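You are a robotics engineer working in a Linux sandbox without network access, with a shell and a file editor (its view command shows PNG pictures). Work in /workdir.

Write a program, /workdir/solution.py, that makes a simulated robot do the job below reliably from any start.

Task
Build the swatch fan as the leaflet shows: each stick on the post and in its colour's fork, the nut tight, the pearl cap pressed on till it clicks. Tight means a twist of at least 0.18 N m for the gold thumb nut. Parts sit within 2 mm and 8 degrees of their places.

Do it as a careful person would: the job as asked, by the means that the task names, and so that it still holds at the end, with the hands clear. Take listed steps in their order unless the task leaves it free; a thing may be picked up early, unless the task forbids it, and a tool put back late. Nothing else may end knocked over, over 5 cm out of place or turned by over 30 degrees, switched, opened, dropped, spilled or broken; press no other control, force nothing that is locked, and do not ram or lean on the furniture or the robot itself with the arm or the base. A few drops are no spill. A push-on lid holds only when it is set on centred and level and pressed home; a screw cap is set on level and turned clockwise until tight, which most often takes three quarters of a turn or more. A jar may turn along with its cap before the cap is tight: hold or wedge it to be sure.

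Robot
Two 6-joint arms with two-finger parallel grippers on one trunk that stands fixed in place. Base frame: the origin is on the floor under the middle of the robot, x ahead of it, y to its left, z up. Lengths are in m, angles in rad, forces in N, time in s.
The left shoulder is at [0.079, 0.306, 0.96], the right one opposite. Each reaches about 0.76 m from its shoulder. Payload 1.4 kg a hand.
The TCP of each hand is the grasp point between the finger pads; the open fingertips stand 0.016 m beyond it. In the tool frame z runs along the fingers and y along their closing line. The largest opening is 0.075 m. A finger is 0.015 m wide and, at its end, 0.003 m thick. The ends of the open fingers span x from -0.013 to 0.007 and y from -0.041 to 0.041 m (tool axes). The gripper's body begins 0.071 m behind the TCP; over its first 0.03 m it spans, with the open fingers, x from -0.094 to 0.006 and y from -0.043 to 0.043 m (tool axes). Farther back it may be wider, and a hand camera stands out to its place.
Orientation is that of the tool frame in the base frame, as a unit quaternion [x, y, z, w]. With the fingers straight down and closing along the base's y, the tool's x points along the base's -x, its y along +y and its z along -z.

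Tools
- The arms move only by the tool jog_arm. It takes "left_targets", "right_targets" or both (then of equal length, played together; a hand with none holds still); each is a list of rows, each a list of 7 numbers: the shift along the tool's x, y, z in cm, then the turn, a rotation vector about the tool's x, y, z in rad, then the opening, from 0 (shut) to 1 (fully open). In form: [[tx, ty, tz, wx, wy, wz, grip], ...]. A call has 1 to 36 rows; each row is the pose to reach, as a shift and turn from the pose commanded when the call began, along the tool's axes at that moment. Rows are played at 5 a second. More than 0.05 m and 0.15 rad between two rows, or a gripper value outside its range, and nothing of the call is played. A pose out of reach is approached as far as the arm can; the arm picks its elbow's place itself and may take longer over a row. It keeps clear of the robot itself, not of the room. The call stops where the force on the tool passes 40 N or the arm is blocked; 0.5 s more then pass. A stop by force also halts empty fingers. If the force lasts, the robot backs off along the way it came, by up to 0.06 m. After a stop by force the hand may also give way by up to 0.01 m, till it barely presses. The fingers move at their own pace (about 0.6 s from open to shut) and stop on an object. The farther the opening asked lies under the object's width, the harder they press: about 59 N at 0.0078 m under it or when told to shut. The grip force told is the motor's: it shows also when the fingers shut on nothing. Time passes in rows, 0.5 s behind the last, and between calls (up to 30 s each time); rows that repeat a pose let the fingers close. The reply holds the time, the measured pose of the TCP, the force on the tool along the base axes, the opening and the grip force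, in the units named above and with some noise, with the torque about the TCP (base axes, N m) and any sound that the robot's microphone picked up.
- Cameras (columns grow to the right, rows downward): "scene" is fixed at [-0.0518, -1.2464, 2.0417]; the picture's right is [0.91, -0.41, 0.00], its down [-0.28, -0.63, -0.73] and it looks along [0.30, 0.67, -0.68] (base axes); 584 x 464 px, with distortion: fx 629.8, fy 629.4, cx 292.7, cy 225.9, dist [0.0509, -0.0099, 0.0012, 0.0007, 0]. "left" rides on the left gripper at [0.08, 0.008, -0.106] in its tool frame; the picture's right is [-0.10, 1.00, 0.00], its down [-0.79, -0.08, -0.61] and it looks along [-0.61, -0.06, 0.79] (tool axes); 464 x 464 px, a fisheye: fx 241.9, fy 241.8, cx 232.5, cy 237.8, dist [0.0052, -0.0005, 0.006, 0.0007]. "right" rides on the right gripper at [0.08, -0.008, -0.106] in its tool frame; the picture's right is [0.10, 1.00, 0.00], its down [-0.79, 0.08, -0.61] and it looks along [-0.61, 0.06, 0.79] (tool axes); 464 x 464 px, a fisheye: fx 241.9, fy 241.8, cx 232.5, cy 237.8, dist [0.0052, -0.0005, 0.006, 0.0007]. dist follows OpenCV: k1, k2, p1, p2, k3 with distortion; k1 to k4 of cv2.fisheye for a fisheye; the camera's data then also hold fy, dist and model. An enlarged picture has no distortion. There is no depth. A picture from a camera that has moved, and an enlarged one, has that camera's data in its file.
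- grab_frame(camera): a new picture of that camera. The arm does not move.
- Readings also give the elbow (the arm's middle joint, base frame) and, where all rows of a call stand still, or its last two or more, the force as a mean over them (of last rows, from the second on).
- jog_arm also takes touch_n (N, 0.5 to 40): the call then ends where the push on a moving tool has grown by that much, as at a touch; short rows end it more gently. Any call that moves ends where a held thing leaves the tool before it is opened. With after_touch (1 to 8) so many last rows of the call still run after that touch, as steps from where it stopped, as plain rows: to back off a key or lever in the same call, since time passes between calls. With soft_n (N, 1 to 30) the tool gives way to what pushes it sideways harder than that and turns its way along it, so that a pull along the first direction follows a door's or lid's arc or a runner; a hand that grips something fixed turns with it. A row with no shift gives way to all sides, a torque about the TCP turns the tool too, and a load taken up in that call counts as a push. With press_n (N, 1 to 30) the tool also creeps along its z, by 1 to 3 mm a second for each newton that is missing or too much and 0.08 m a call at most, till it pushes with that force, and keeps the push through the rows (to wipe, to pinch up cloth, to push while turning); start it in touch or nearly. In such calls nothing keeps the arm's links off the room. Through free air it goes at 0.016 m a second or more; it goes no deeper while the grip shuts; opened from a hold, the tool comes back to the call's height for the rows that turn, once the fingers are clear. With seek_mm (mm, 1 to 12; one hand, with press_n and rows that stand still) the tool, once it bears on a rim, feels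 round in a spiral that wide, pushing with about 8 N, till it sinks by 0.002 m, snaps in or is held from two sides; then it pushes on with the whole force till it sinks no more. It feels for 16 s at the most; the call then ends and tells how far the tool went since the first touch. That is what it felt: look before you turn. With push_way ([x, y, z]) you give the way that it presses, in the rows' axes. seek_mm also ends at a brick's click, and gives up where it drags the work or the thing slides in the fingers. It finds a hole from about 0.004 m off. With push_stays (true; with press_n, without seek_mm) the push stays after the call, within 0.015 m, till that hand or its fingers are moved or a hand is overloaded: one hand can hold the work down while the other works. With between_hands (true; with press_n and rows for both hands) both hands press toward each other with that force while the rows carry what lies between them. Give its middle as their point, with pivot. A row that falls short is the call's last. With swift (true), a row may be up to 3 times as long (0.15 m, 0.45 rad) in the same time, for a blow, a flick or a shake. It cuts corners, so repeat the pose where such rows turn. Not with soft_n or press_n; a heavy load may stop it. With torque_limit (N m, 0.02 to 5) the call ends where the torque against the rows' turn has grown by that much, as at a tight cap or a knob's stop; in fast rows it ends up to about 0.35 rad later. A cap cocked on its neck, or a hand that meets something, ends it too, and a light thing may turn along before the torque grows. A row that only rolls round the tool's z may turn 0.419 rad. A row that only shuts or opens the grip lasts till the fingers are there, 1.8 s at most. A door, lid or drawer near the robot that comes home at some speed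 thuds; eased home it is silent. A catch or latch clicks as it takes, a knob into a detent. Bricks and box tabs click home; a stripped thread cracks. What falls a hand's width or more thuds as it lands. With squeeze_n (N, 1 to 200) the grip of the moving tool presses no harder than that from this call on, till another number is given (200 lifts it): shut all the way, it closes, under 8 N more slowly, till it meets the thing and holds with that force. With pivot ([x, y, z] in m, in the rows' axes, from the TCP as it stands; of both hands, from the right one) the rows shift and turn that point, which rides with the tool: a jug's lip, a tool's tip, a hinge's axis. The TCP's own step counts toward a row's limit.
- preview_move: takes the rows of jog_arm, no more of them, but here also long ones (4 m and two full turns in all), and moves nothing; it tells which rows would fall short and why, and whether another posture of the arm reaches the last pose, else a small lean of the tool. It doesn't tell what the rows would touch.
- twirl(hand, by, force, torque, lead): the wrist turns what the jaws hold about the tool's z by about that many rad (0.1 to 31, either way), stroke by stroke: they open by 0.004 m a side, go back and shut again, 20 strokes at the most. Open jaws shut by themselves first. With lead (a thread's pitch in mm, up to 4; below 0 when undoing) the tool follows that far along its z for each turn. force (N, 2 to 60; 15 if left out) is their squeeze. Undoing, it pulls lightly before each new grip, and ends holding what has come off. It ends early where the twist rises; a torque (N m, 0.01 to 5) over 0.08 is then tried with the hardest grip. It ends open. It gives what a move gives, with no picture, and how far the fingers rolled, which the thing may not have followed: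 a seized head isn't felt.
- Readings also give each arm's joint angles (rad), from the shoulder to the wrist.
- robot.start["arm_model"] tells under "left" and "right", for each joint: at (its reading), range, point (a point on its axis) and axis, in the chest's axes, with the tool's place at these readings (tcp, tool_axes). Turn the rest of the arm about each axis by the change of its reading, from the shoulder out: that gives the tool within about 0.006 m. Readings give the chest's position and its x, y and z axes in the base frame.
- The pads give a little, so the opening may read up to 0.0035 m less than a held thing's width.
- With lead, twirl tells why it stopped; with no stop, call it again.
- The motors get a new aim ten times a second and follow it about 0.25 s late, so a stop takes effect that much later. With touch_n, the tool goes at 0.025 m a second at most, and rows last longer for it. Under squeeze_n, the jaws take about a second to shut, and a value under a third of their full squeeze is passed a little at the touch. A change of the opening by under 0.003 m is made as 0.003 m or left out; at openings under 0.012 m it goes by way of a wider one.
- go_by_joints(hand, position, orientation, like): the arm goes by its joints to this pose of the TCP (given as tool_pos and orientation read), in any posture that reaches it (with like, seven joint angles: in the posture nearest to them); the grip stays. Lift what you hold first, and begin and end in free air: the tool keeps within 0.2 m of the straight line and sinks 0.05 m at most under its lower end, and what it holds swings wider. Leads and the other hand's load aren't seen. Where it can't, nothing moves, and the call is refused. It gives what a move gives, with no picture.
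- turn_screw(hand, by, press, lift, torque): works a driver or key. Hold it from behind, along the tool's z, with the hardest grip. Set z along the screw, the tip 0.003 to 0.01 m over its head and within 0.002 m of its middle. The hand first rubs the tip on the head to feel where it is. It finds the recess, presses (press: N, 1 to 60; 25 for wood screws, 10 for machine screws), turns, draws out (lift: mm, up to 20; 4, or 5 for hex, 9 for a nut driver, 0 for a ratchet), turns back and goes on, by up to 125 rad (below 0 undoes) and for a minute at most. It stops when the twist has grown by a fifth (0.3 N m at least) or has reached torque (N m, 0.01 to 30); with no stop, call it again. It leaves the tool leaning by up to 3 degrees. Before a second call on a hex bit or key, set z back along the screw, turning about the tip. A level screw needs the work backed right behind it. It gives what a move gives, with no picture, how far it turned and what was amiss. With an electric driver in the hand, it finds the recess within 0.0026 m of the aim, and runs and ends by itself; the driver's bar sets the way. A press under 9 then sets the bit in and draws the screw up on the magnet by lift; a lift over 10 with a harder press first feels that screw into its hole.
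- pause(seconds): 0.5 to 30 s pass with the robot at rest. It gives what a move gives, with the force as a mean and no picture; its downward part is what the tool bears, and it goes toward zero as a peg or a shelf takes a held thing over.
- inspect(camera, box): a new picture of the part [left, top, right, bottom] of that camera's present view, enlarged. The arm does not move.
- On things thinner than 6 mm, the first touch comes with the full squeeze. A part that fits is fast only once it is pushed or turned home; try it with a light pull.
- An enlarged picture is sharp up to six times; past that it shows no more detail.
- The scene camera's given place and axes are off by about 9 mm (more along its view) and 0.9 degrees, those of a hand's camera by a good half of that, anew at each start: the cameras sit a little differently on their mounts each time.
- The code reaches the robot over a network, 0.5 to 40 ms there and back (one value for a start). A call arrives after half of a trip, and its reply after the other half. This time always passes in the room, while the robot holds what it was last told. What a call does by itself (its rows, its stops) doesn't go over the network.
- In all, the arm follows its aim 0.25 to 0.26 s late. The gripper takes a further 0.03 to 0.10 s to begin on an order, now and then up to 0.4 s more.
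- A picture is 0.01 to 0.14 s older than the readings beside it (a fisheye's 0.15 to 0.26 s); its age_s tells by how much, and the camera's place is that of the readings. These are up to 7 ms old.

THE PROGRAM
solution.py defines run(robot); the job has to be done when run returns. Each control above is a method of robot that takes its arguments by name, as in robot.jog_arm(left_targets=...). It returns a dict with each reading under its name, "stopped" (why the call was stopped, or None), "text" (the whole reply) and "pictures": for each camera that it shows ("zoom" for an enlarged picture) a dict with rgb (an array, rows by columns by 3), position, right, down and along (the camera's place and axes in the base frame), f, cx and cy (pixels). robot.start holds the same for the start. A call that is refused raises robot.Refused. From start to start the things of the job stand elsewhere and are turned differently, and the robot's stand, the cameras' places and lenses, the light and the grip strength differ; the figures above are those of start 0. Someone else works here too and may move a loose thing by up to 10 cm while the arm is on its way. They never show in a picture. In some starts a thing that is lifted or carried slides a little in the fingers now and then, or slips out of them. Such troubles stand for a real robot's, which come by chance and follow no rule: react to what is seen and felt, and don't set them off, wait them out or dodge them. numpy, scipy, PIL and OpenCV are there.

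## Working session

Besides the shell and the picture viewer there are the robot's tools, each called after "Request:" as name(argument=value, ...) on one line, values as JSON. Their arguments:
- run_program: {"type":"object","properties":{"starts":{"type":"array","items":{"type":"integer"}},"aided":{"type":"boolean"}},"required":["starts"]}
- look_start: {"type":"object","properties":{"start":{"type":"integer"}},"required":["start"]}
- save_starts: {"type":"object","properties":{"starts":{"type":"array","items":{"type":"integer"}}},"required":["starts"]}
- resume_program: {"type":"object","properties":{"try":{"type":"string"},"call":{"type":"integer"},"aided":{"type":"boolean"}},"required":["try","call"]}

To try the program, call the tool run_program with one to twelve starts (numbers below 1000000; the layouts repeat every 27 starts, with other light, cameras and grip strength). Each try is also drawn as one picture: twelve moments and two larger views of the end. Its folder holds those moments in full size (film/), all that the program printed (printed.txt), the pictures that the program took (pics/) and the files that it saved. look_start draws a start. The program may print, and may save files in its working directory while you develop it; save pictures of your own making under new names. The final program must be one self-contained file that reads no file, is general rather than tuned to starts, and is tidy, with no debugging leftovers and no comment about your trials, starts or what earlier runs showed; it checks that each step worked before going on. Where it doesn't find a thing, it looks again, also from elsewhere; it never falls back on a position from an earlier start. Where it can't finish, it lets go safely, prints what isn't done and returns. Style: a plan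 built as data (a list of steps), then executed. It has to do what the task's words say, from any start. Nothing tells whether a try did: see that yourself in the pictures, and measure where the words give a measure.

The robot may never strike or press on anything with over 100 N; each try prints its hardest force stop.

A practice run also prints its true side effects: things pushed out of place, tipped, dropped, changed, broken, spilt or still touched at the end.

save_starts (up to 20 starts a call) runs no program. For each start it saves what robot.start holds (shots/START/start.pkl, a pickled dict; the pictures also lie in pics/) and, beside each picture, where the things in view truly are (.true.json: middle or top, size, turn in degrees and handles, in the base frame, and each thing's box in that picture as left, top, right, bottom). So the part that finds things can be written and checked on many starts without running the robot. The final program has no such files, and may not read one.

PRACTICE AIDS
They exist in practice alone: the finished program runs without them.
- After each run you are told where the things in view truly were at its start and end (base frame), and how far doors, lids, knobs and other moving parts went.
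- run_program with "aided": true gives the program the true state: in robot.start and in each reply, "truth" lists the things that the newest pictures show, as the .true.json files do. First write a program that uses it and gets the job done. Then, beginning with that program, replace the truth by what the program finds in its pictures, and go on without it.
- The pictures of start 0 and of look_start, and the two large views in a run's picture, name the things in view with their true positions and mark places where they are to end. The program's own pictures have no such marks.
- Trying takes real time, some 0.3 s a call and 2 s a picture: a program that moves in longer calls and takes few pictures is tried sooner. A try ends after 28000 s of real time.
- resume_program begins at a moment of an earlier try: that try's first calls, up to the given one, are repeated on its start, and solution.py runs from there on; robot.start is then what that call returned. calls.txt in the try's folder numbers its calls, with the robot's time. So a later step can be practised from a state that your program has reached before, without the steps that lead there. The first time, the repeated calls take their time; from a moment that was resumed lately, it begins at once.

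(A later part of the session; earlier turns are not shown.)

```bash
cd /workdir; ls; ls src dev tools; wc -l src/*.py; cat tools/build.sh; cat dev/lib.py; cat dev/resume.txt
```

```text
__pycache__
dev
m.png
m1.png
pics
runs
shots
solution.py
src
start0
tools
dev:
a1.py
a2.py
a3.py
a4.py
a5.py
a6.py
a7.py
a8.py
base.py
cam.py
e2.py
e3.py
e4.py
e5.py
e6.py
exp_lib.py
hooklib.py
kin.py
lib.py
p1.pkl
p1.py
p1b.py
p2.py
p3.pkl
p3.py
p4.py
p5.py
p6.py
resume.txt
t1.py
t10.py
t2.py
t3.py
t4.py
t5.py
t6.py
t7.py
t8.py
t9.py
v0.py

src:
10_geometry.py
20_arm.py
30_vision.py
40_models.py
50_parts.py
60_job.py
70_hub.py
80_plan.py
90_dev.py

tools:
build.sh
calls.py
ed.py
mont.py
pics.py
plane.py
plot.py
   168 src/10_geometry.py
   259 src/20_arm.py
   275 src/30_vision.py
   304 src/40_models.py
   154 src/50_parts.py
   432 src/60_job.py
   401 src/70_hub.py
    53 src/80_plan.py
    57 src/90_dev.py
  2103 total
#!/bin/bash
cd /workdir
if [ "$1" = final ]; then cat src/[1-8]*.py | grep -v '^ *note(' > solution.py; else cat src/[1-9]*.py > solution.py; fi
python3 -m py_compile solution.py && wc -l solution.py
import glob,pickle,json,sys,time,os
for f in sorted(glob.glob('/workdir/src/[1-8]*.py')): exec(compile(open(f).read(),f,'exec'))
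np.set_printoptions(precision=3,suppress=True,linewidth=200)
class Fake:
    def __init__(s,start): s.start=start
def overlay(view,model,pose,scale=2,masked=True,im=None,col=(0,255,0)):
    if im is None: im=cv2.resize(np.clip(view.image,0,255).astype(np.uint8),None,fx=scale,fy=scale,interpolation=cv2.INTER_CUBIC)
    E=visible_edges(view,model,pose,masked)
    for p in view.pixels(carry(pose,E[:,:3])): cv2.circle(im,tuple(np.round(((p+.5)*scale-.5)*8).astype(int)),6,col,-1,cv2.LINE_AA,3)
    return im
def show(ims,cols=3,name='/workdir/m.png'):
    h=max(i.shape[0] for i in ims); w=max(i.shape[1] for i in ims); ims=[np.pad(i,((0,h-i.shape[0]),(0,w-i.shape[1]),(0,0))) for i in ims]
    while len(ims)%cols: ims.append(0*ims[0])
    cv2.imwrite(name,np.vstack([np.hstack(ims[i:i+cols]) for i in range(0,len(ims),cols)])[:,:,::-1])
def label(im,t): cv2.putText(im,str(t),(3,14),0,.5,(255,255,0),1,cv2.LINE_AA); return im
def note(*a): print(*a)
class Done(BaseException): pass
class Replay:
    """Answers calls from a recorded run, in order; raises Done at the given call or where the calls differ."""
    class Refused(Exception): pass
    def __init__(s,run,until=10**9):
        s.log=pickle.load(open(f'/workdir/runs/{run}/log.pkl','rb')); s.start=s.log[0][2]; s.i=0; s.until=until
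    def __getattr__(s,name):
        def call(**kw):
            s.i+=1
            if s.i>s.until or s.i>=len(s.log) or s.log[s.i][0]!=name: raise Done(f'{s.i} {name}')
            if 'refused' in s.log[s.i][2]: raise s.Refused(s.log[s.i][2]['refused'])
            return s.log[s.i][2]
        return call
def replay(name,until=10**9,quiet=True,own=True):
    """Runs the run's own solution.py on its log; returns its namespace and the frames' locals at the stop."""
    src=open(f'/workdir/runs/{name}/solution.py').read().split('# ---- dev tail')[0]; ns={'note':(lambda *a:None) if quiet else print,'__name__':'sol'}
    if own: exec(compile(src,'sol','exec'),ns)
    else: ns=globals(); ns['note']=(lambda *a:None) if quiet else print
    try: ns['run'](Replay(name,until))
    except BaseException as e:
        tb=e.__traceback__; loc={}
        if not isinstance(e,Done): import traceback; traceback.print_exc()
        while tb: loc[tb.tb_frame.f_code.co_name]=dict(tb.tb_frame.f_locals); tb=tb.tb_next
        return ns,loc
    return ns,{}
class _Un(pickle.Unpickler):
    def persistent_load(s,n): return None if n=='_robot' else globals()[n]
    def find_class(s,m,n): return globals()[n] if n in ('Sighting','Load','Fit') else super().find_class(m,n)
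def snap(path): return _Un(open(glob.glob('/workdir/runs/'+path)[0],'rb')).load()[0]
def views_of(run,arm):
    """All pictures of that arm in a run, as Views under the arm's calibration: {picture number: (view, truth)}"""
    out={}; n=-1
    for name,kw,r in pickle.load(open(f'/workdir/runs/{run}/log.pkl','rb')):
        if arm.side+'_tool_pos' in r: arm.take(r)
        if r.get('pictures'):
            n+=1
            if kw.get('camera')==arm.side: out[n]=(View(list(r['pictures'].values())[0],arm),{t['name']:t for t in r.get('truth',[])})
    return out
/workdir/runs/014_start6/snap_0336_0.00.pkl
```

```bash
cd /workdir; cat src/10_geometry.py src/20_arm.py
```

```text
"""Builds the swatch fan: ten sticks in their forks, hub cover, thumb nut, pearl cap.

The hands' cameras do all the measuring.  Every sighting of the fingertips, the
stand or a stick also calibrates the arms, so moves are planned in true
coordinates and then corrected by sight.  Lengths are in m, angles in rad.
"""
from collections import namedtuple
from functools import partial

import cv2
import numpy as np
from scipy import ndimage
from scipy.spatial import cKDTree
from scipy.spatial.transform import Rotation

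MM = 1e-3
DEG = np.pi / 180
TABLE = 0.74


class Trouble(Exception):
    """A step did not work out; it may be tried again."""


# ---------------------------------------------------------------- geometry

def norm(v):
    return np.linalg.norm(v, axis=-1)


def unit(v):
    return v / np.maximum(norm(v), 1e-12)[..., None]


def wrap(angle):
    return (angle + np.pi) % (2 * np.pi) - np.pi


def heading(angle):
    return np.stack([np.cos(angle), np.sin(angle), np.zeros_like(angle)], -1)


def grid(*axes):
    """All combinations of the values given for each axis, one to a row."""
    return np.stack(np.meshgrid(*axes, indexing="ij"), -1).reshape(-1, len(axes))


def span(half, step):
    count = int(round(half / step))
    return np.arange(-count, count + 1) * step


def rot(vector):
    vector = np.array(vector, float)
    return Rotation.from_rotvec(vector.reshape(-1, 3)).as_matrix().reshape(vector.shape + (3,))


def rotvec(matrix):
    return Rotation.from_matrix(matrix.reshape(-1, 3, 3)).as_rotvec().reshape(matrix.shape[:-1])


def frame(rotation, place=(0, 0, 0)):
    place = np.asarray(place, float)
    pose = np.zeros(np.broadcast_shapes(rotation.shape[:-2], place.shape[:-1]) + (4, 4))
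    pose[..., :3, :3], pose[..., :3, 3], pose[..., 3, 3] = rotation, place, 1
    return pose


def shift(x=0.0, y=0.0, z=0.0):
    return frame(np.eye(3), (x, y, z))


def turn(axis, angle, place=(0, 0, 0)):
    return frame(rot(np.multiply.outer(angle, np.eye(3)["xyz".index(axis)])), place)


def twist(vector):
    """The pose of six numbers: a shift and a rotation vector."""
    return frame(rot(vector[..., 3:]), vector[..., :3])


def untwist(pose):
    return np.concatenate([pose[..., :3, 3], rotvec(pose[..., :3, :3])], -1)


def gap(start, goal):
    """Shift and rotation vector from one pose to another, along the base's axes."""
    turned = goal[..., :3, :3] @ np.swapaxes(start[..., :3, :3], -1, -2)
    return np.concatenate([goal[..., :3, 3] - start[..., :3, 3], rotvec(turned)], -1)


def carry(pose, points):
    return np.asarray(points, float) @ np.swapaxes(pose[..., :3, :3], -1, -2) + (
        pose[:3, 3] if pose.ndim == 2 else pose[..., None, :3, 3])


def yaw_of(pose):
    return np.arctan2(pose[1, 0], pose[0, 0])


def tilt_of(pose):
    return np.arccos(np.clip(pose[2, 2], -1, 1))


def raised(pose, height):
    return shift(z=height) @ pose


def levelled(pose, height):
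    return turn("z", yaw_of(pose), (*pose[:2, 3], height))


def downward(place, yaw, pitch=0.0):
    """Tool pose with the fingers down, the camera looking along yaw, the tips swung ahead by pitch."""
    return turn("z", yaw, place) @ turn("y", np.pi - pitch)


inv = np.linalg.inv


class Chain:
    """An arm's joints as the readings tell them."""

    MOVING = [0, 1, 3, 4, 5, 6]

    def __init__(self, start, side):
        model = start["arm_model"][side]
        chest = frame(np.array(start["chest axes"]).T, start["chest position"])
        self.home = np.array(model["at"])[self.MOVING]
        self.low, self.high = np.array(model["range"])[self.MOVING].T
        self.points = carry(chest, model["point"])[self.MOVING]
        self.axes = unit(np.array(model["axis"])[self.MOVING] @ chest[:3, :3].T)
        self.tool = twist(untwist(chest @ frame(np.array(model["tool_axes"]).T, model["tcp"])))

    def forward(self, joints):
        """Tool pose and Jacobian, for one set of joint angles or many."""
        turns = rot((joints - self.home)[..., None] * self.axes)
        links = frame(turns, self.points - np.einsum("...ij,...j->...i", turns, self.points))
        for j in range(1, 6):
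            links[..., j, :, :] = links[..., j - 1, :, :] @ links[..., j, :, :]
        pose = links[..., 5, :, :] @ self.tool
        axes = np.einsum("...ij,...j->...i", links[..., :3, :3], self.axes)
        points = np.einsum("...ij,...j->...i", links[..., :3, :3], self.points) + links[..., :3, 3]
        columns = np.concatenate([np.cross(axes, pose[..., None, :3, 3] - points), axes], -1)
        return pose, np.swapaxes(columns, -1, -2)

    def bearing(self, place):
        """Direction of a place as seen from the first joint."""
        return np.arctan2(place[..., 1] - self.points[0, 1], place[..., 0] - self.points[0, 0])

    def inverse(self, goal):
        """Joint angles for the goal, and whether they get there."""
        joints = np.broadcast_to(self.home, goal.shape[:-2] + (6,)).copy()
        for _ in range(25):
            pose, jacobian = self.forward(joints)
            error = gap(pose, goal)
            if np.abs(error).max() < 1e-6:
                break
            across = np.swapaxes(jacobian, -1, -2)
            step = (across @ np.linalg.solve(jacobian @ across + 1e-5 * np.eye(6), error[..., None]))[..., 0]
            joints += step * (0.5 / np.maximum(np.abs(step).max(-1, keepdims=True), 0.5))
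            joints[..., 2] = np.maximum(joints[..., 2], 0.3)
        return joints, np.abs(error).max(-1) < 1e-3

    def room(self, joints):
        """How far the joints are from their stops and the elbow from stretching, in rad."""
        to_stops = np.minimum(joints - self.low, self.high - joints).min(-1)
        return np.minimum(to_stops, (joints[..., 2] - 0.45) / 2)


# ---------------------------------------------------------------- arms

FULL_OPENING = 75 * MM
TIP = 16 * MM
TRAVEL = TABLE + 112 * MM
FINGERTIP = np.array([(-3, 0, 16), (7, 0, 16)]) * MM
HAND = np.vstack([grid([-94, -45, 6], [-43, 0, 43], [-71, -101]), grid([45, 80, 98], [-22, 22], [-88, -124])]) * MM
SHAKE = np.array([0.006, 0.013, -0.013, 0.013, 0.013, 0.013])


class Arm:
    """One arm with its hand and camera.  Poses given and taken are true ones.

    errors holds what calibration finds: six joint offsets, the sag of four
    joints per metre of lever, and the twist of the camera on its mount.
    """

    def __init__(self, robot, side):
        self.robot, self.side = robot, side
        self.sign = 1 if side == "left" else -1
        self.chain = Chain(robot.start, side)
        self.errors = np.zeros(16)
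        self.bias = np.zeros(6)
        self.opening = FULL_OPENING
        self.take(robot.start)
        self.aim = self.joints
        self.given_mount = inv(self.chain.forward(self.joints)[0]) @ given_pose(robot.start["pictures"][side])
        self.mount = self.given_mount
        self.mount_weight = np.diag(1 / np.repeat([5 * MM, 0.5 * DEG], 3))
        self.gain = np.ones(3)
        self.heard = ""
        self.parked = self.adrift = False

    def take(self, reply):
        self.reply = reply
        place = reply[self.side + "_tool_pos"]
        angles = np.array(reply[self.side + "_joint angles"])[Chain.MOVING]
        self.joints = self.chain.inverse(frame(self.chain.forward(angles)[0][:3, :3], place))[0]
        self.width = reply[self.side + "_gripper_width"]
        self.twist = reply[self.side + "_wrist_torque"][2]

    def offsets(self, joints, errors):
        pose, jacobian = self.chain.forward(joints)
        middle = pose[..., :3, :3] @ [-0.04, 0, -0.1]
        lever = jacobian[..., 2, :] + np.cross(np.swapaxes(jacobian[..., 3:, :], -1, -2), middle[..., None, :])[..., 2]
        return errors[:6] + np.r_[0, errors[6:10], 0] * (lever - [0, 0.35, -0.3, 0, 0, 0])

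    def tool_at(self, joints, errors=None):
        errors = self.errors if errors is None else errors
        return self.chain.forward(joints + self.offsets(joints, errors))[0]

    def camera_on_tool(self, errors=None):
        return twist((self.errors if errors is None else errors)[10:]) @ self.mount

    @property
    def pose(self):
        return self.tool_at(self.joints)

    @property
    def aimed(self):
        return self.tool_at(self.aim - self.bias)

    def solve(self, goals):
        """Motor angles for the goals, and the room that they leave (negative: out of reach)."""
        joints, found = self.chain.inverse(goals)
        joints = joints - self.offsets(joints - self.offsets(joints, self.errors), self.errors)
        return joints, np.where(found, self.chain.room(joints), -1.0)

    def room(self, goals):
        return self.solve(goals)[1]

    def yaws(self, place):
        """The widest run of yaws with which the upright hand reaches a place and the air over it."""
        yaws = self.chain.bearing(place) + span(112, 4) * DEG
        poses = downward(place, yaws)
        runs = ndimage.label((self.room(poses) > 0.04) & (self.room(raised(poses, 35 * MM)) > 0.02))[0]
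        return yaws[runs == 1 + np.bincount(runs, minlength=2)[1:].argmax()]

    def play(self, path, opening=None, **options):
        """Plays a path of motor angles.  Returns why it was stopped, or None."""
        self.parked = False
        self.opening = self.opening if opening is None else opening
        grip = float(np.clip(self.opening / FULL_OPENING, 0, 1))
        for first in range(0, len(path), 36):
            part = np.array(path[first:first + 36])
            steps = untwist(inv(self.chain.forward(self.aim)[0]) @ self.chain.forward(part)[0])
            rows = [row + [grip] for row in (steps * np.repeat([100, 1], 3)).tolist()]
            self.take(self.robot.jog_arm(**{self.side + "_targets": rows}, **options))
            self.aim = part[-1]
            self.heard += self.reply["text"]
            stopped = self.reply["stopped"]
            if stopped:
                self.anchor()
                return stopped
        return None

    def anchor(self):
        """Rows count from the last command, which a stop leaves unknown; this commands the present pose."""
        self.aim = self.joints
        pose = self.chain.forward(self.aim)[0]
        try:
            self.take(self.robot.go_by_joints(
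                hand=self.side, position=pose[:3, 3].tolist(), like=list(self.reply[self.side + "_joint angles"]),
                orientation=Rotation.from_matrix(pose[:3, :3]).as_quat().tolist()))
            self.adrift = False
        except self.robot.Refused:
            self.adrift = True

    def follow(self, goals):
        joints, room = self.solve(goals)
        if room.min() < 0:
            raise Trouble(f"the {self.side} arm does not reach there")
        return list(joints + self.bias)

    def line(self, goal, step=25 * MM, start=None):
        """The path along a straight line."""
        start = self.aimed if start is None else start
        way = gap(start, goal)
        count = int(max(norm(way[:3]) / step, norm(way[3:]) / min(0.12, 12 * step))) + 1
        parts = np.arange(1, count + 1)[:, None] / count * way
        return self.follow(frame(rot(parts[:, 3:]) @ start[:3, :3], start[:3, 3] + parts[:, :3]))

    def arc(self, goal):
        """The path on which all joints move evenly."""
        end = self.follow(goal[None])[0]
        poses = self.chain.forward(np.linspace(self.aim, end, 21))[0]
        steps = gap(poses[:-1], poses[1:])
        count = int(20 * max(norm(steps[:, :3]).max() / 0.04, norm(steps[:, 3:]).max() / 0.135)) + 1
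        return list(np.linspace(self.aim, end, count + 1)[1:])

    @staticmethod
    def calmed(path):
        """The path with a dying tremble at its end, which works the joints' friction off."""
        return path + [path[-1] + SHAKE * (1 - k / 8) * (-1) ** k for k in range(8)] + [path[-1]]

    def go(self, path, opening=None):
        stopped = self.play(path, opening)
        if stopped:
            raise Trouble(f"the {self.side} arm was stopped: {stopped}")

    def move(self, goal, opening=None, step=25 * MM):
        path = self.line(goal, step)
        self.go(path + path[-1:], opening)

    def ease(self, goal, opening=None, step=4 * MM):
        """Moves toward the goal, trembling at the end; what is in the way is pressed lightly."""
        self.go(self.calmed(self.line(goal, step)), opening)

    def settle(self, goal, opening=None, step=12 * MM):
        """Moves to a goal in free air precisely, and learns from what it misses by."""
        self.ease(goal, opening, step)
        missed = np.clip(self.aim - self.bias - self.joints, -0.01, 0.01)
        self.bias = np.clip(self.bias + 0.25 * missed, -0.03, 0.03)

    def insist(self, place):
        """Brings a loaded hand to the place, by aiming as far past it as the load calls for."""
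        for _ in range(9):
            way = place - self.pose[:3, 3]
            if norm(way) < 2.5 * MM or norm(self.aimed[:3, 3] - place) > 45 * MM:
                return
            self.move(shift(*unit(way) * min(1.3 * norm(way), 8 * MM)) @ self.aimed, step=4 * MM)

    def rise(self, height=TRAVEL):
        """Straight up to the height, as far as the arm reaches."""
        start = self.aimed
        for part in (1.0, 0.8, 0.6, 0.4):
            lift = part * (height - start[2, 3])
            if lift > 4 * MM and self.room(raised(start, lift)) > 0.01:
                self.go(self.line(raised(start, lift)))
                return

    def travel(self, goal, opening=None):
        """Up, over everything on the table, and down to the goal."""
        self.rise()
        if self.adrift:
            self.anchor()
        over = raised(goal, max(TRAVEL - goal[2, 3], 0))
        if self.room(over) < 0.01:
            over = raised(goal, max(TRAVEL - 15 * MM - goal[2, 3], 0))
        path = self.arc(over)
        if over[2, 3] > goal[2, 3] + MM:
            path += self.line(goal, start=over)
        self.go(path + path[-1:] * 2, opening)

    def park(self):
        if not self.parked:
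            self.travel(downward((0.27, 0.42 * self.sign, TABLE + 0.19), 0.3 * self.sign))
            self.parked = True

    def grip(self, opening):
        self.go([self.aim] * 3, opening)

    def look(self, at=None, size=None):
        """A picture; with a place and a size, an enlarged one of that much around it."""
        if at is None:
            return View(self.robot.grab_frame(camera=self.side)["pictures"][self.side], self)
        lens = Lens(self.robot.start["pictures"][self.side])
        point = carry(inv(self.pose @ self.camera_on_tool()), at)
        half = np.clip(lens.focal[0] * size / 2 / norm(point), 39, 150)
        middle = np.clip(lens.project(point), half, lens.size - half)
        box = [int(v) for v in np.r_[middle - half, middle + half]]
        return View(self.robot.inspect(camera=self.side, box=box)["pictures"]["zoom"], self)


Sighting = namedtuple("Sighting", "arm joints seen weight key")


class Calibration:
    """Fits both arms' errors to sightings of things that lie level at a known height."""

    SPREAD = np.r_[np.full(6, 2.5 * DEG), np.full(4, 0.1)]
    PLAY = np.repeat([0.5 * MM, 0.1 * DEG], 3)

    def __init__(self, arms):
        self.arms, self.sightings, self.places = arms, [], {}

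    def add(self, view, fit, key, height):
        """Sightings with the same key show a thing that has not moved in between."""
        spread = inv(fit.information + np.eye(6)) + np.diag(self.PLAY ** 2)
        weight = np.linalg.cholesky(inv(spread)).T
        self.sightings.append(Sighting(view.arm, view.joints, inv(view.camera) @ fit.pose, weight, key))
        self.places.setdefault(key, levelled(fit.pose, height))

    def misfit(self, arm, sightings, errors):
        joints, seen, weight = (np.array([s[i] for s in sightings]) for i in (1, 2, 3))
        places = np.array([self.places[s.key] for s in sightings])
        off = untwist(inv(places) @ arm.tool_at(joints, errors) @ arm.camera_on_tool(errors) @ seen)
        return np.einsum("nij,nj->ni", weight, off)

    def solve(self, rounds=3):
        keys = {key: 32 + 3 * i for i, key in enumerate(self.places)}
        size = 32 + 3 * len(keys)
        for done in range(rounds):
            normal, slope = np.eye(size), np.zeros(size)
            for first, arm in zip((0, 16), self.arms):
                own = slice(first, first + 16)
                prior = np.diag(np.r_[1 / self.SPREAD, np.zeros(6)])
                prior[10:, 10:] = arm.mount_weight
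                normal[own, own] += prior.T @ prior
                slope[own] += prior.T @ prior @ arm.errors
                mine = [s for s in self.sightings if s.arm is arm]
                if not mine:
                    continue
                misfit = self.misfit(arm, mine, arm.errors)
                rates = np.stack([self.misfit(arm, mine, arm.errors + nudge) - misfit
                                  for nudge in 1e-6 * np.eye(16)], -1) * 1e6
                for sighting, off, rate in zip(mine, misfit, rates):
                    columns = np.r_[first:first + 16, keys[sighting.key]:keys[sighting.key] + 3]
                    rate = np.hstack([rate, -sighting.weight[:, [0, 1, 5]]])
                    trust = 1 / (1 + off @ off / 16) if done else 1.0
                    normal[np.ix_(columns, columns)] += trust * rate.T @ rate
                    slope[columns] += trust * rate.T @ off
            step = -np.linalg.solve(normal, slope)
            for first, arm in zip((0, 16), self.arms):
                arm.errors = arm.errors + step[first:first + 16]
            for key, first in keys.items():
                self.places[key] = self.places[key] @ turn("z", step[first + 2], (*step[first:first + 2], 0))
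```

```bash
cd /workdir; cat src/30_vision.py
```

```text
# ---------------------------------------------------------------- pictures

GREY = 160.0
Fit = namedtuple("Fit", "pose information support count")


def given_pose(picture):
    axes = np.array([picture["right"], picture["down"], picture["along"]]).T
    return twist(untwist(frame(axes, picture["position"])))


def sample(image, pixels):
    flat = pixels.reshape(-1, 2).astype(np.float32)
    padded = np.vstack([flat, np.zeros((1024 - len(flat) % 1024, 2), np.float32)]).reshape(-1, 1024, 2)
    values = cv2.remap(image, padded, None, cv2.INTER_LINEAR, borderMode=cv2.BORDER_REPLICATE)
    return values.reshape(-1, *image.shape[2:])[:len(flat)].reshape(pixels.shape[:-1] + image.shape[2:])


def blur(image, sigma):
    return cv2.GaussianBlur(image, (0, 0), sigma)


class Lens:
    def __init__(self, picture):
        self.focal = np.array([picture["f"], picture.get("fy", picture["f"])], float)
        self.centre = np.array([picture["cx"], picture["cy"]], float)
        self.size = np.array(picture["rgb"].shape[1::-1]) - 1.0
        self.fisheye = picture.get("model") == "fisheye"
        self.bend = np.r_[picture["dist"][::-1], 1] if self.fisheye else None

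    def project(self, points):
        """Pixels of points in the camera's frame."""
        if self.fisheye:
            radius = norm(points[..., :2]) + 1e-12
            angle = np.arctan2(radius, points[..., 2])
            scale = angle * np.polyval(self.bend, angle ** 2) / radius
        else:
            scale = 1 / np.maximum(points[..., 2], 1e-4)
        return points[..., :2] * scale[..., None] * self.focal + self.centre

    def shows(self, points):
        pixels = self.project(points)
        return ((pixels > 3) & (pixels < self.size - 3)).all(-1) & (points[..., 2] > 0.5 * norm(points))


class View:
    """A picture from a hand's camera, balanced so that the table is a plain grey."""

    def __init__(self, picture, arm):
        self.arm, self.lens, self.width = arm, Lens(picture), arm.width
        self.raw = picture["rgb"].astype(np.float32)
        plain = given_pose(picture)
        if self.lens.fisheye:
            self.joints = arm.chain.inverse(plain @ inv(arm.given_mount))[0]
            self.aside = np.eye(4)
        else:
            ahead = frame((arm.chain.forward(arm.joints)[0] @ arm.given_mount)[:3, :3], plain[:3, 3])
            self.joints = arm.chain.inverse(ahead @ inv(arm.given_mount))[0]
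            self.aside = inv(ahead) @ plain
        self.calibrated = None

    def update(self):
        if self.calibrated is not self.arm.errors:
            self.calibrated = self.arm.errors
            self.tool_pose = self.arm.tool_at(self.joints)

    @property
    def tool(self):
        self.update()
        return self.tool_pose

    @property
    def camera(self):
        return self.tool @ self.arm.camera_on_tool() @ self.aside

    @property
    def eye(self):
        return self.camera[:3, 3]

    @property
    def image(self):
        return self.raw * self.arm.gain.astype(np.float32)

    def pixels(self, points):
        return self.lens.project(carry(inv(self.camera), points))

    def sees(self, points):
        """Which points are in the picture and not behind the gripper."""
        to_tool = inv(self.tool)
        local, eye = carry(to_tool, points), carry(to_tool, self.eye)
        part = (eye[0] - 7 * MM) / np.maximum(eye[0] - local[..., 0], 1e-6)
        y, z = np.moveaxis((eye + (local - eye) * part[..., None])[..., 1:], -1, 0)
        outer = self.width / 2 + np.interp(z, np.array([-50, -12, 15]) * MM, np.array([27, 9, 4.5]) * MM)
        hidden = (z < -58 * MM) & (np.abs(y) < outer + 10 * MM)
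        for side in (-1, 1):
            inner = side * eye[1] + (self.width / 2 - side * eye[1]) * (1 - 4.7 * (TIP - z))
            inner = np.minimum(inner, self.width / 2) - 1.2 * MM
            hidden |= (z < TIP + 1.5 * MM) & (side * y > inner) & (side * y < outer)
        return self.lens.shows(carry(inv(self.camera), points)) & ~(hidden & (part < 1))

    def at_height(self, point, height):
        """The point at that height on the line of sight through the given one."""
        return point + (self.eye - point) * (height - point[2]) / (self.eye - point)[2]

    def plan_view(self, area, height):
        """The picture laid onto a level plane, and where it shows that plane."""
        points = area.points(height)
        return sample(blur(self.image, 0.5), self.pixels(points)), self.sees(points)

    def balance(self):
        """Sets this camera's gain from the bare table in the picture."""
        points = grid(np.arange(0.33, 0.6, 0.005), self.eye[1] + span(0.25, 0.005), [TABLE])
        colours = sample(blur(self.raw, 1.5), self.pixels(points[self.sees(points)])) + 1
        tint = colours / colours.mean(1, keepdims=True)
        plain = colours[norm(tint - np.median(tint, 0)) < np.percentile(norm(tint - np.median(tint, 0)), 50)]
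        bright = plain.mean(1)
        self.arm.gain = GREY / plain[(bright >= np.percentile(bright, 50)) & (bright <= np.percentile(bright, 85))].mean(0)


class Area:
    """A rectangle of the table, cut into square cells."""

    def __init__(self, xs, ys, cell):
        self.xs, self.ys, self.cell = np.arange(*xs, cell), np.arange(*ys, cell), cell

    def points(self, height):
        return grid(self.xs, self.ys, [height]).reshape(len(self.xs), len(self.ys), 3)

    def kernel_points(self, radius):
        steps = span(radius, self.cell)
        return np.meshgrid(steps, steps, indexing="ij")

    def peaks(self, score, count, apart):
        """The best places of a score map, with their cells."""
        score, found = score.copy(), []
        for _ in range(count):
            i, j = np.unravel_index(score.argmax(), score.shape)
            found.append((np.array([self.xs[i], self.ys[j]]), (i, j)))
            score[np.hypot(self.xs[:, None] - self.xs[i], self.ys - self.ys[j]) < apart] = -np.inf
        return found


def correlate(image, kernel):
    return cv2.filter2D(image.astype(np.float32), -1, kernel.astype(np.float32), borderType=cv2.BORDER_CONSTANT)


# A model is a function of the eye's place in the thing's own frame.  It gives
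# the edges to be seen from there, a row for each sample: its point, the way out
# of the thing, the way along the edge, the colour inside less the colour outside
# (zero: unknown), and a weight.

def edges(points, outward, along, contrast, weight=1.0):
    points = np.asarray(points, float)
    parts = [np.broadcast_to(np.asarray(part, float), points.shape) for part in (outward, along, contrast)]
    return np.hstack([points, *parts, np.broadcast_to(np.reshape(weight, (-1, 1)), (len(points), 1))])


def circle(middle, radius, count, contrast, weight=1.0):
    angles = (np.arange(count) + 0.5) * 2 * np.pi / count
    return edges(middle + radius * heading(angles), heading(angles), heading(angles + np.pi / 2), contrast, weight)


def straight(start, end, count, outward, contrast, weight=1.0):
    """A straight edge; its ends are given in mm."""
    points = np.linspace(start, end, count) * MM
    return edges(points, outward, unit(np.subtract(end, start)), contrast, weight)


def placed(pose, model_edges):
    moved = model_edges.copy()
    moved[:, :3] = carry(pose, model_edges[:, :3])
    moved[:, 3:9] = (model_edges[:, 3:9].reshape(-1, 3) @ pose[:3, :3].T).reshape(-1, 6)
    return moved


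def behind(points, eye, pose, xs, half_width):
    """Which points a flat rectangle, lying in the pose's xy plane, hides from the eye."""
    local, eye = carry(inv(pose), points), carry(inv(pose), eye)
    under = local[:, 2] * np.sign(eye[2]) < -0.6 * MM
    hit = eye + (local - eye) * (eye[2] / np.where(under, eye[2] - local[:, 2], 1))[:, None]
    return under & (hit[:, 0] > xs[0]) & (hit[:, 0] < xs[1]) & (np.abs(hit[:, 1]) < half_width)


def visible_edges(view, model, pose, masked=True):
    found = model(carry(inv(pose), view.eye))
    return found[view.sees(carry(pose, found[:, :3]))] if masked else found


def search(view, model, pose, offsets, depth, masked=True, most=90):
    """The pose, of those offset from the given one, whose edges have most of their contrast, and that share."""
    found = visible_edges(view, model, pose, masked)
    if len(found) < 8:
        return pose, 0.0
    found = found[np.linspace(0, len(found) - 1, min(most, len(found))).astype(int)]
    size = depth * view.lens.focal[0] / norm(view.eye - pose[:3, 3])
    image = blur(view.image, max(0.4 * size, 0.5))
    poses = pose @ twist(offsets)
    seen = inv(view.camera) @ poses
    inside, outside = (sample(image, view.lens.project(carry(seen, found[:, :3] + side * depth * found[:, 3:6])))
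                       for side in (-1, 1))
    contrast, step = found[:, 9:12], inside - outside
    along = (step * unit(contrast)).sum(-1)
    stray = norm(step - along[..., None] * unit(contrast))
    share = np.clip((along - 0.5 * stray) / (0.5 * norm(contrast) + 1e-6), -0.3, 1)
    share = np.where(norm(contrast) > 0, share, np.minimum(norm(step) / 30, 1))
    scores = share @ found[:, 12] / found[:, 12].sum()
    return poses[scores.argmax()], scores.max()


def trace(image, lens, seen, found, reach):
    """For each edge sample: the edge's pixel in the picture, its normal, and how clear it is."""
    points = carry(seen, found[:, :3])
    pixels = lens.project(points)
    outward, along = (lens.project(points + 1e-4 * found[:, i:i + 3] @ seen[:3, :3].T) - pixels for i in (3, 6))
    along = unit(along)
    normal = along[:, ::-1] * [1, -1]
    normal *= np.where((normal * outward).sum(1) < 0, -1, 1)[:, None]
    steps = span(reach + 2, 0.5)
    lines = pixels[:, None] + steps[:, None] * normal[:, None]
    profile = sum(sample(image, lines + side * along[:, None]) for side in (-0.8, 0, 0.8)) / 3
    slope = -2 * ndimage.gaussian_filter1d(profile, 1.2, axis=1, order=1, mode="nearest")
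    contrast = found[:, 9:12]
    slope = np.where(norm(contrast)[:, None] > 0, (slope * unit(contrast)[:, None]).sum(-1), norm(slope))
    peak = (slope[:, 1:-1] >= slope[:, :-2]) & (slope[:, 1:-1] > slope[:, 2:])
    merit = np.where(peak, np.minimum(slope[:, 1:-1], 40), 0) * np.exp(-(steps[1:-1] / reach) ** 2 / 2)
    rows, best = np.arange(len(found)), merit.argmax(1) + 1
    before, top, after = (slope[rows, best + i] for i in (-1, 0, 1))
    distance = steps[best] + np.clip(0.25 * (before - after) / np.minimum(before - 2 * top + after, -1e-6), -0.5, 0.5)
    clear = np.clip((top - 2.5) / 12, 0, 1) * (merit.max(1) > 0)
    return pixels + distance[:, None] * normal, normal, clear


def refine(views, model, pose, spread, reach=3 * MM, expected=None, masked=True):
    """Fits a model to the edges in the views.  spread tells how far it may be from the expected pose."""
    expected = pose if expected is None else expected
    prior = np.diag(1 / np.asarray(spread) ** 2)
    images, cameras = [view.image for view in views], [inv(view.camera) for view in views]
    information, support, count = np.zeros((6, 6)), 0.0, 0
    for shrink in (1.0, 0.7, 0.45, 0.3, 0.2, 0.2):
        traces = []
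        for view, image, to_camera in zip(views, images, cameras):
            found = visible_edges(view, model, pose, masked)
            scale = view.lens.focal[0] / norm(view.eye - pose[:3, 3])
            pixels = max(shrink * reach * scale, 1.3, 0.4 * MM * scale)
            if len(found) > 3:
                traces.append((view.lens, to_camera, found, pixels, max(0.35, 0.15 * MM * scale),
                               *trace(image, view.lens, to_camera @ pose, found, pixels)))
        if not traces:
            return Fit(pose, np.zeros((6, 6)), 0.0, 0)
        for _ in range(3):
            information, slope, good, total, count = np.zeros((6, 6)), np.zeros(6), 0.0, 0.0, 0
            nudged = pose @ twist(np.vstack([np.zeros(6), 1e-6 * np.eye(6)]))
            for lens, to_camera, found, pixels, noise, target, normal, clear in traces:
                off = ((lens.project(carry(to_camera @ nudged, found[:, :3])) - target) * normal).sum(-1)
                rate, off = (off[1:] - off[0]).T * 1e6, off[0]
                weight = clear * found[:, 12] / (1 + (off / (0.45 * pixels)) ** 2) ** 2 / (2 * noise) ** 2
                information += rate.T @ (rate * weight[:, None])
                slope += rate.T @ (weight * off)
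                near = (clear > 0.1) & (np.abs(off) < 2.2 * noise)
                good, total, count = good + found[near, 12].sum(), total + found[:, 12].sum(), count + near.sum()
            step = np.linalg.solve(information + prior, slope + prior @ untwist(inv(expected) @ pose))
            pose, support = pose @ twist(-step), good / total
    return Fit(pose, information, support, count)


def spread(xy, z, tilt, yaw):
    """Allowed errors of a pose, from mm and degrees."""
    return np.r_[np.array([xy, xy, z]) * MM, np.array([tilt, tilt, yaw]) * DEG]


def nudges(xy, z=(0,), yaw=(0,)):
    """Offsets for a search, from mm and degrees."""
    return grid(xy, xy, z, [0], [0], yaw) * np.repeat([MM, DEG], 3)
```

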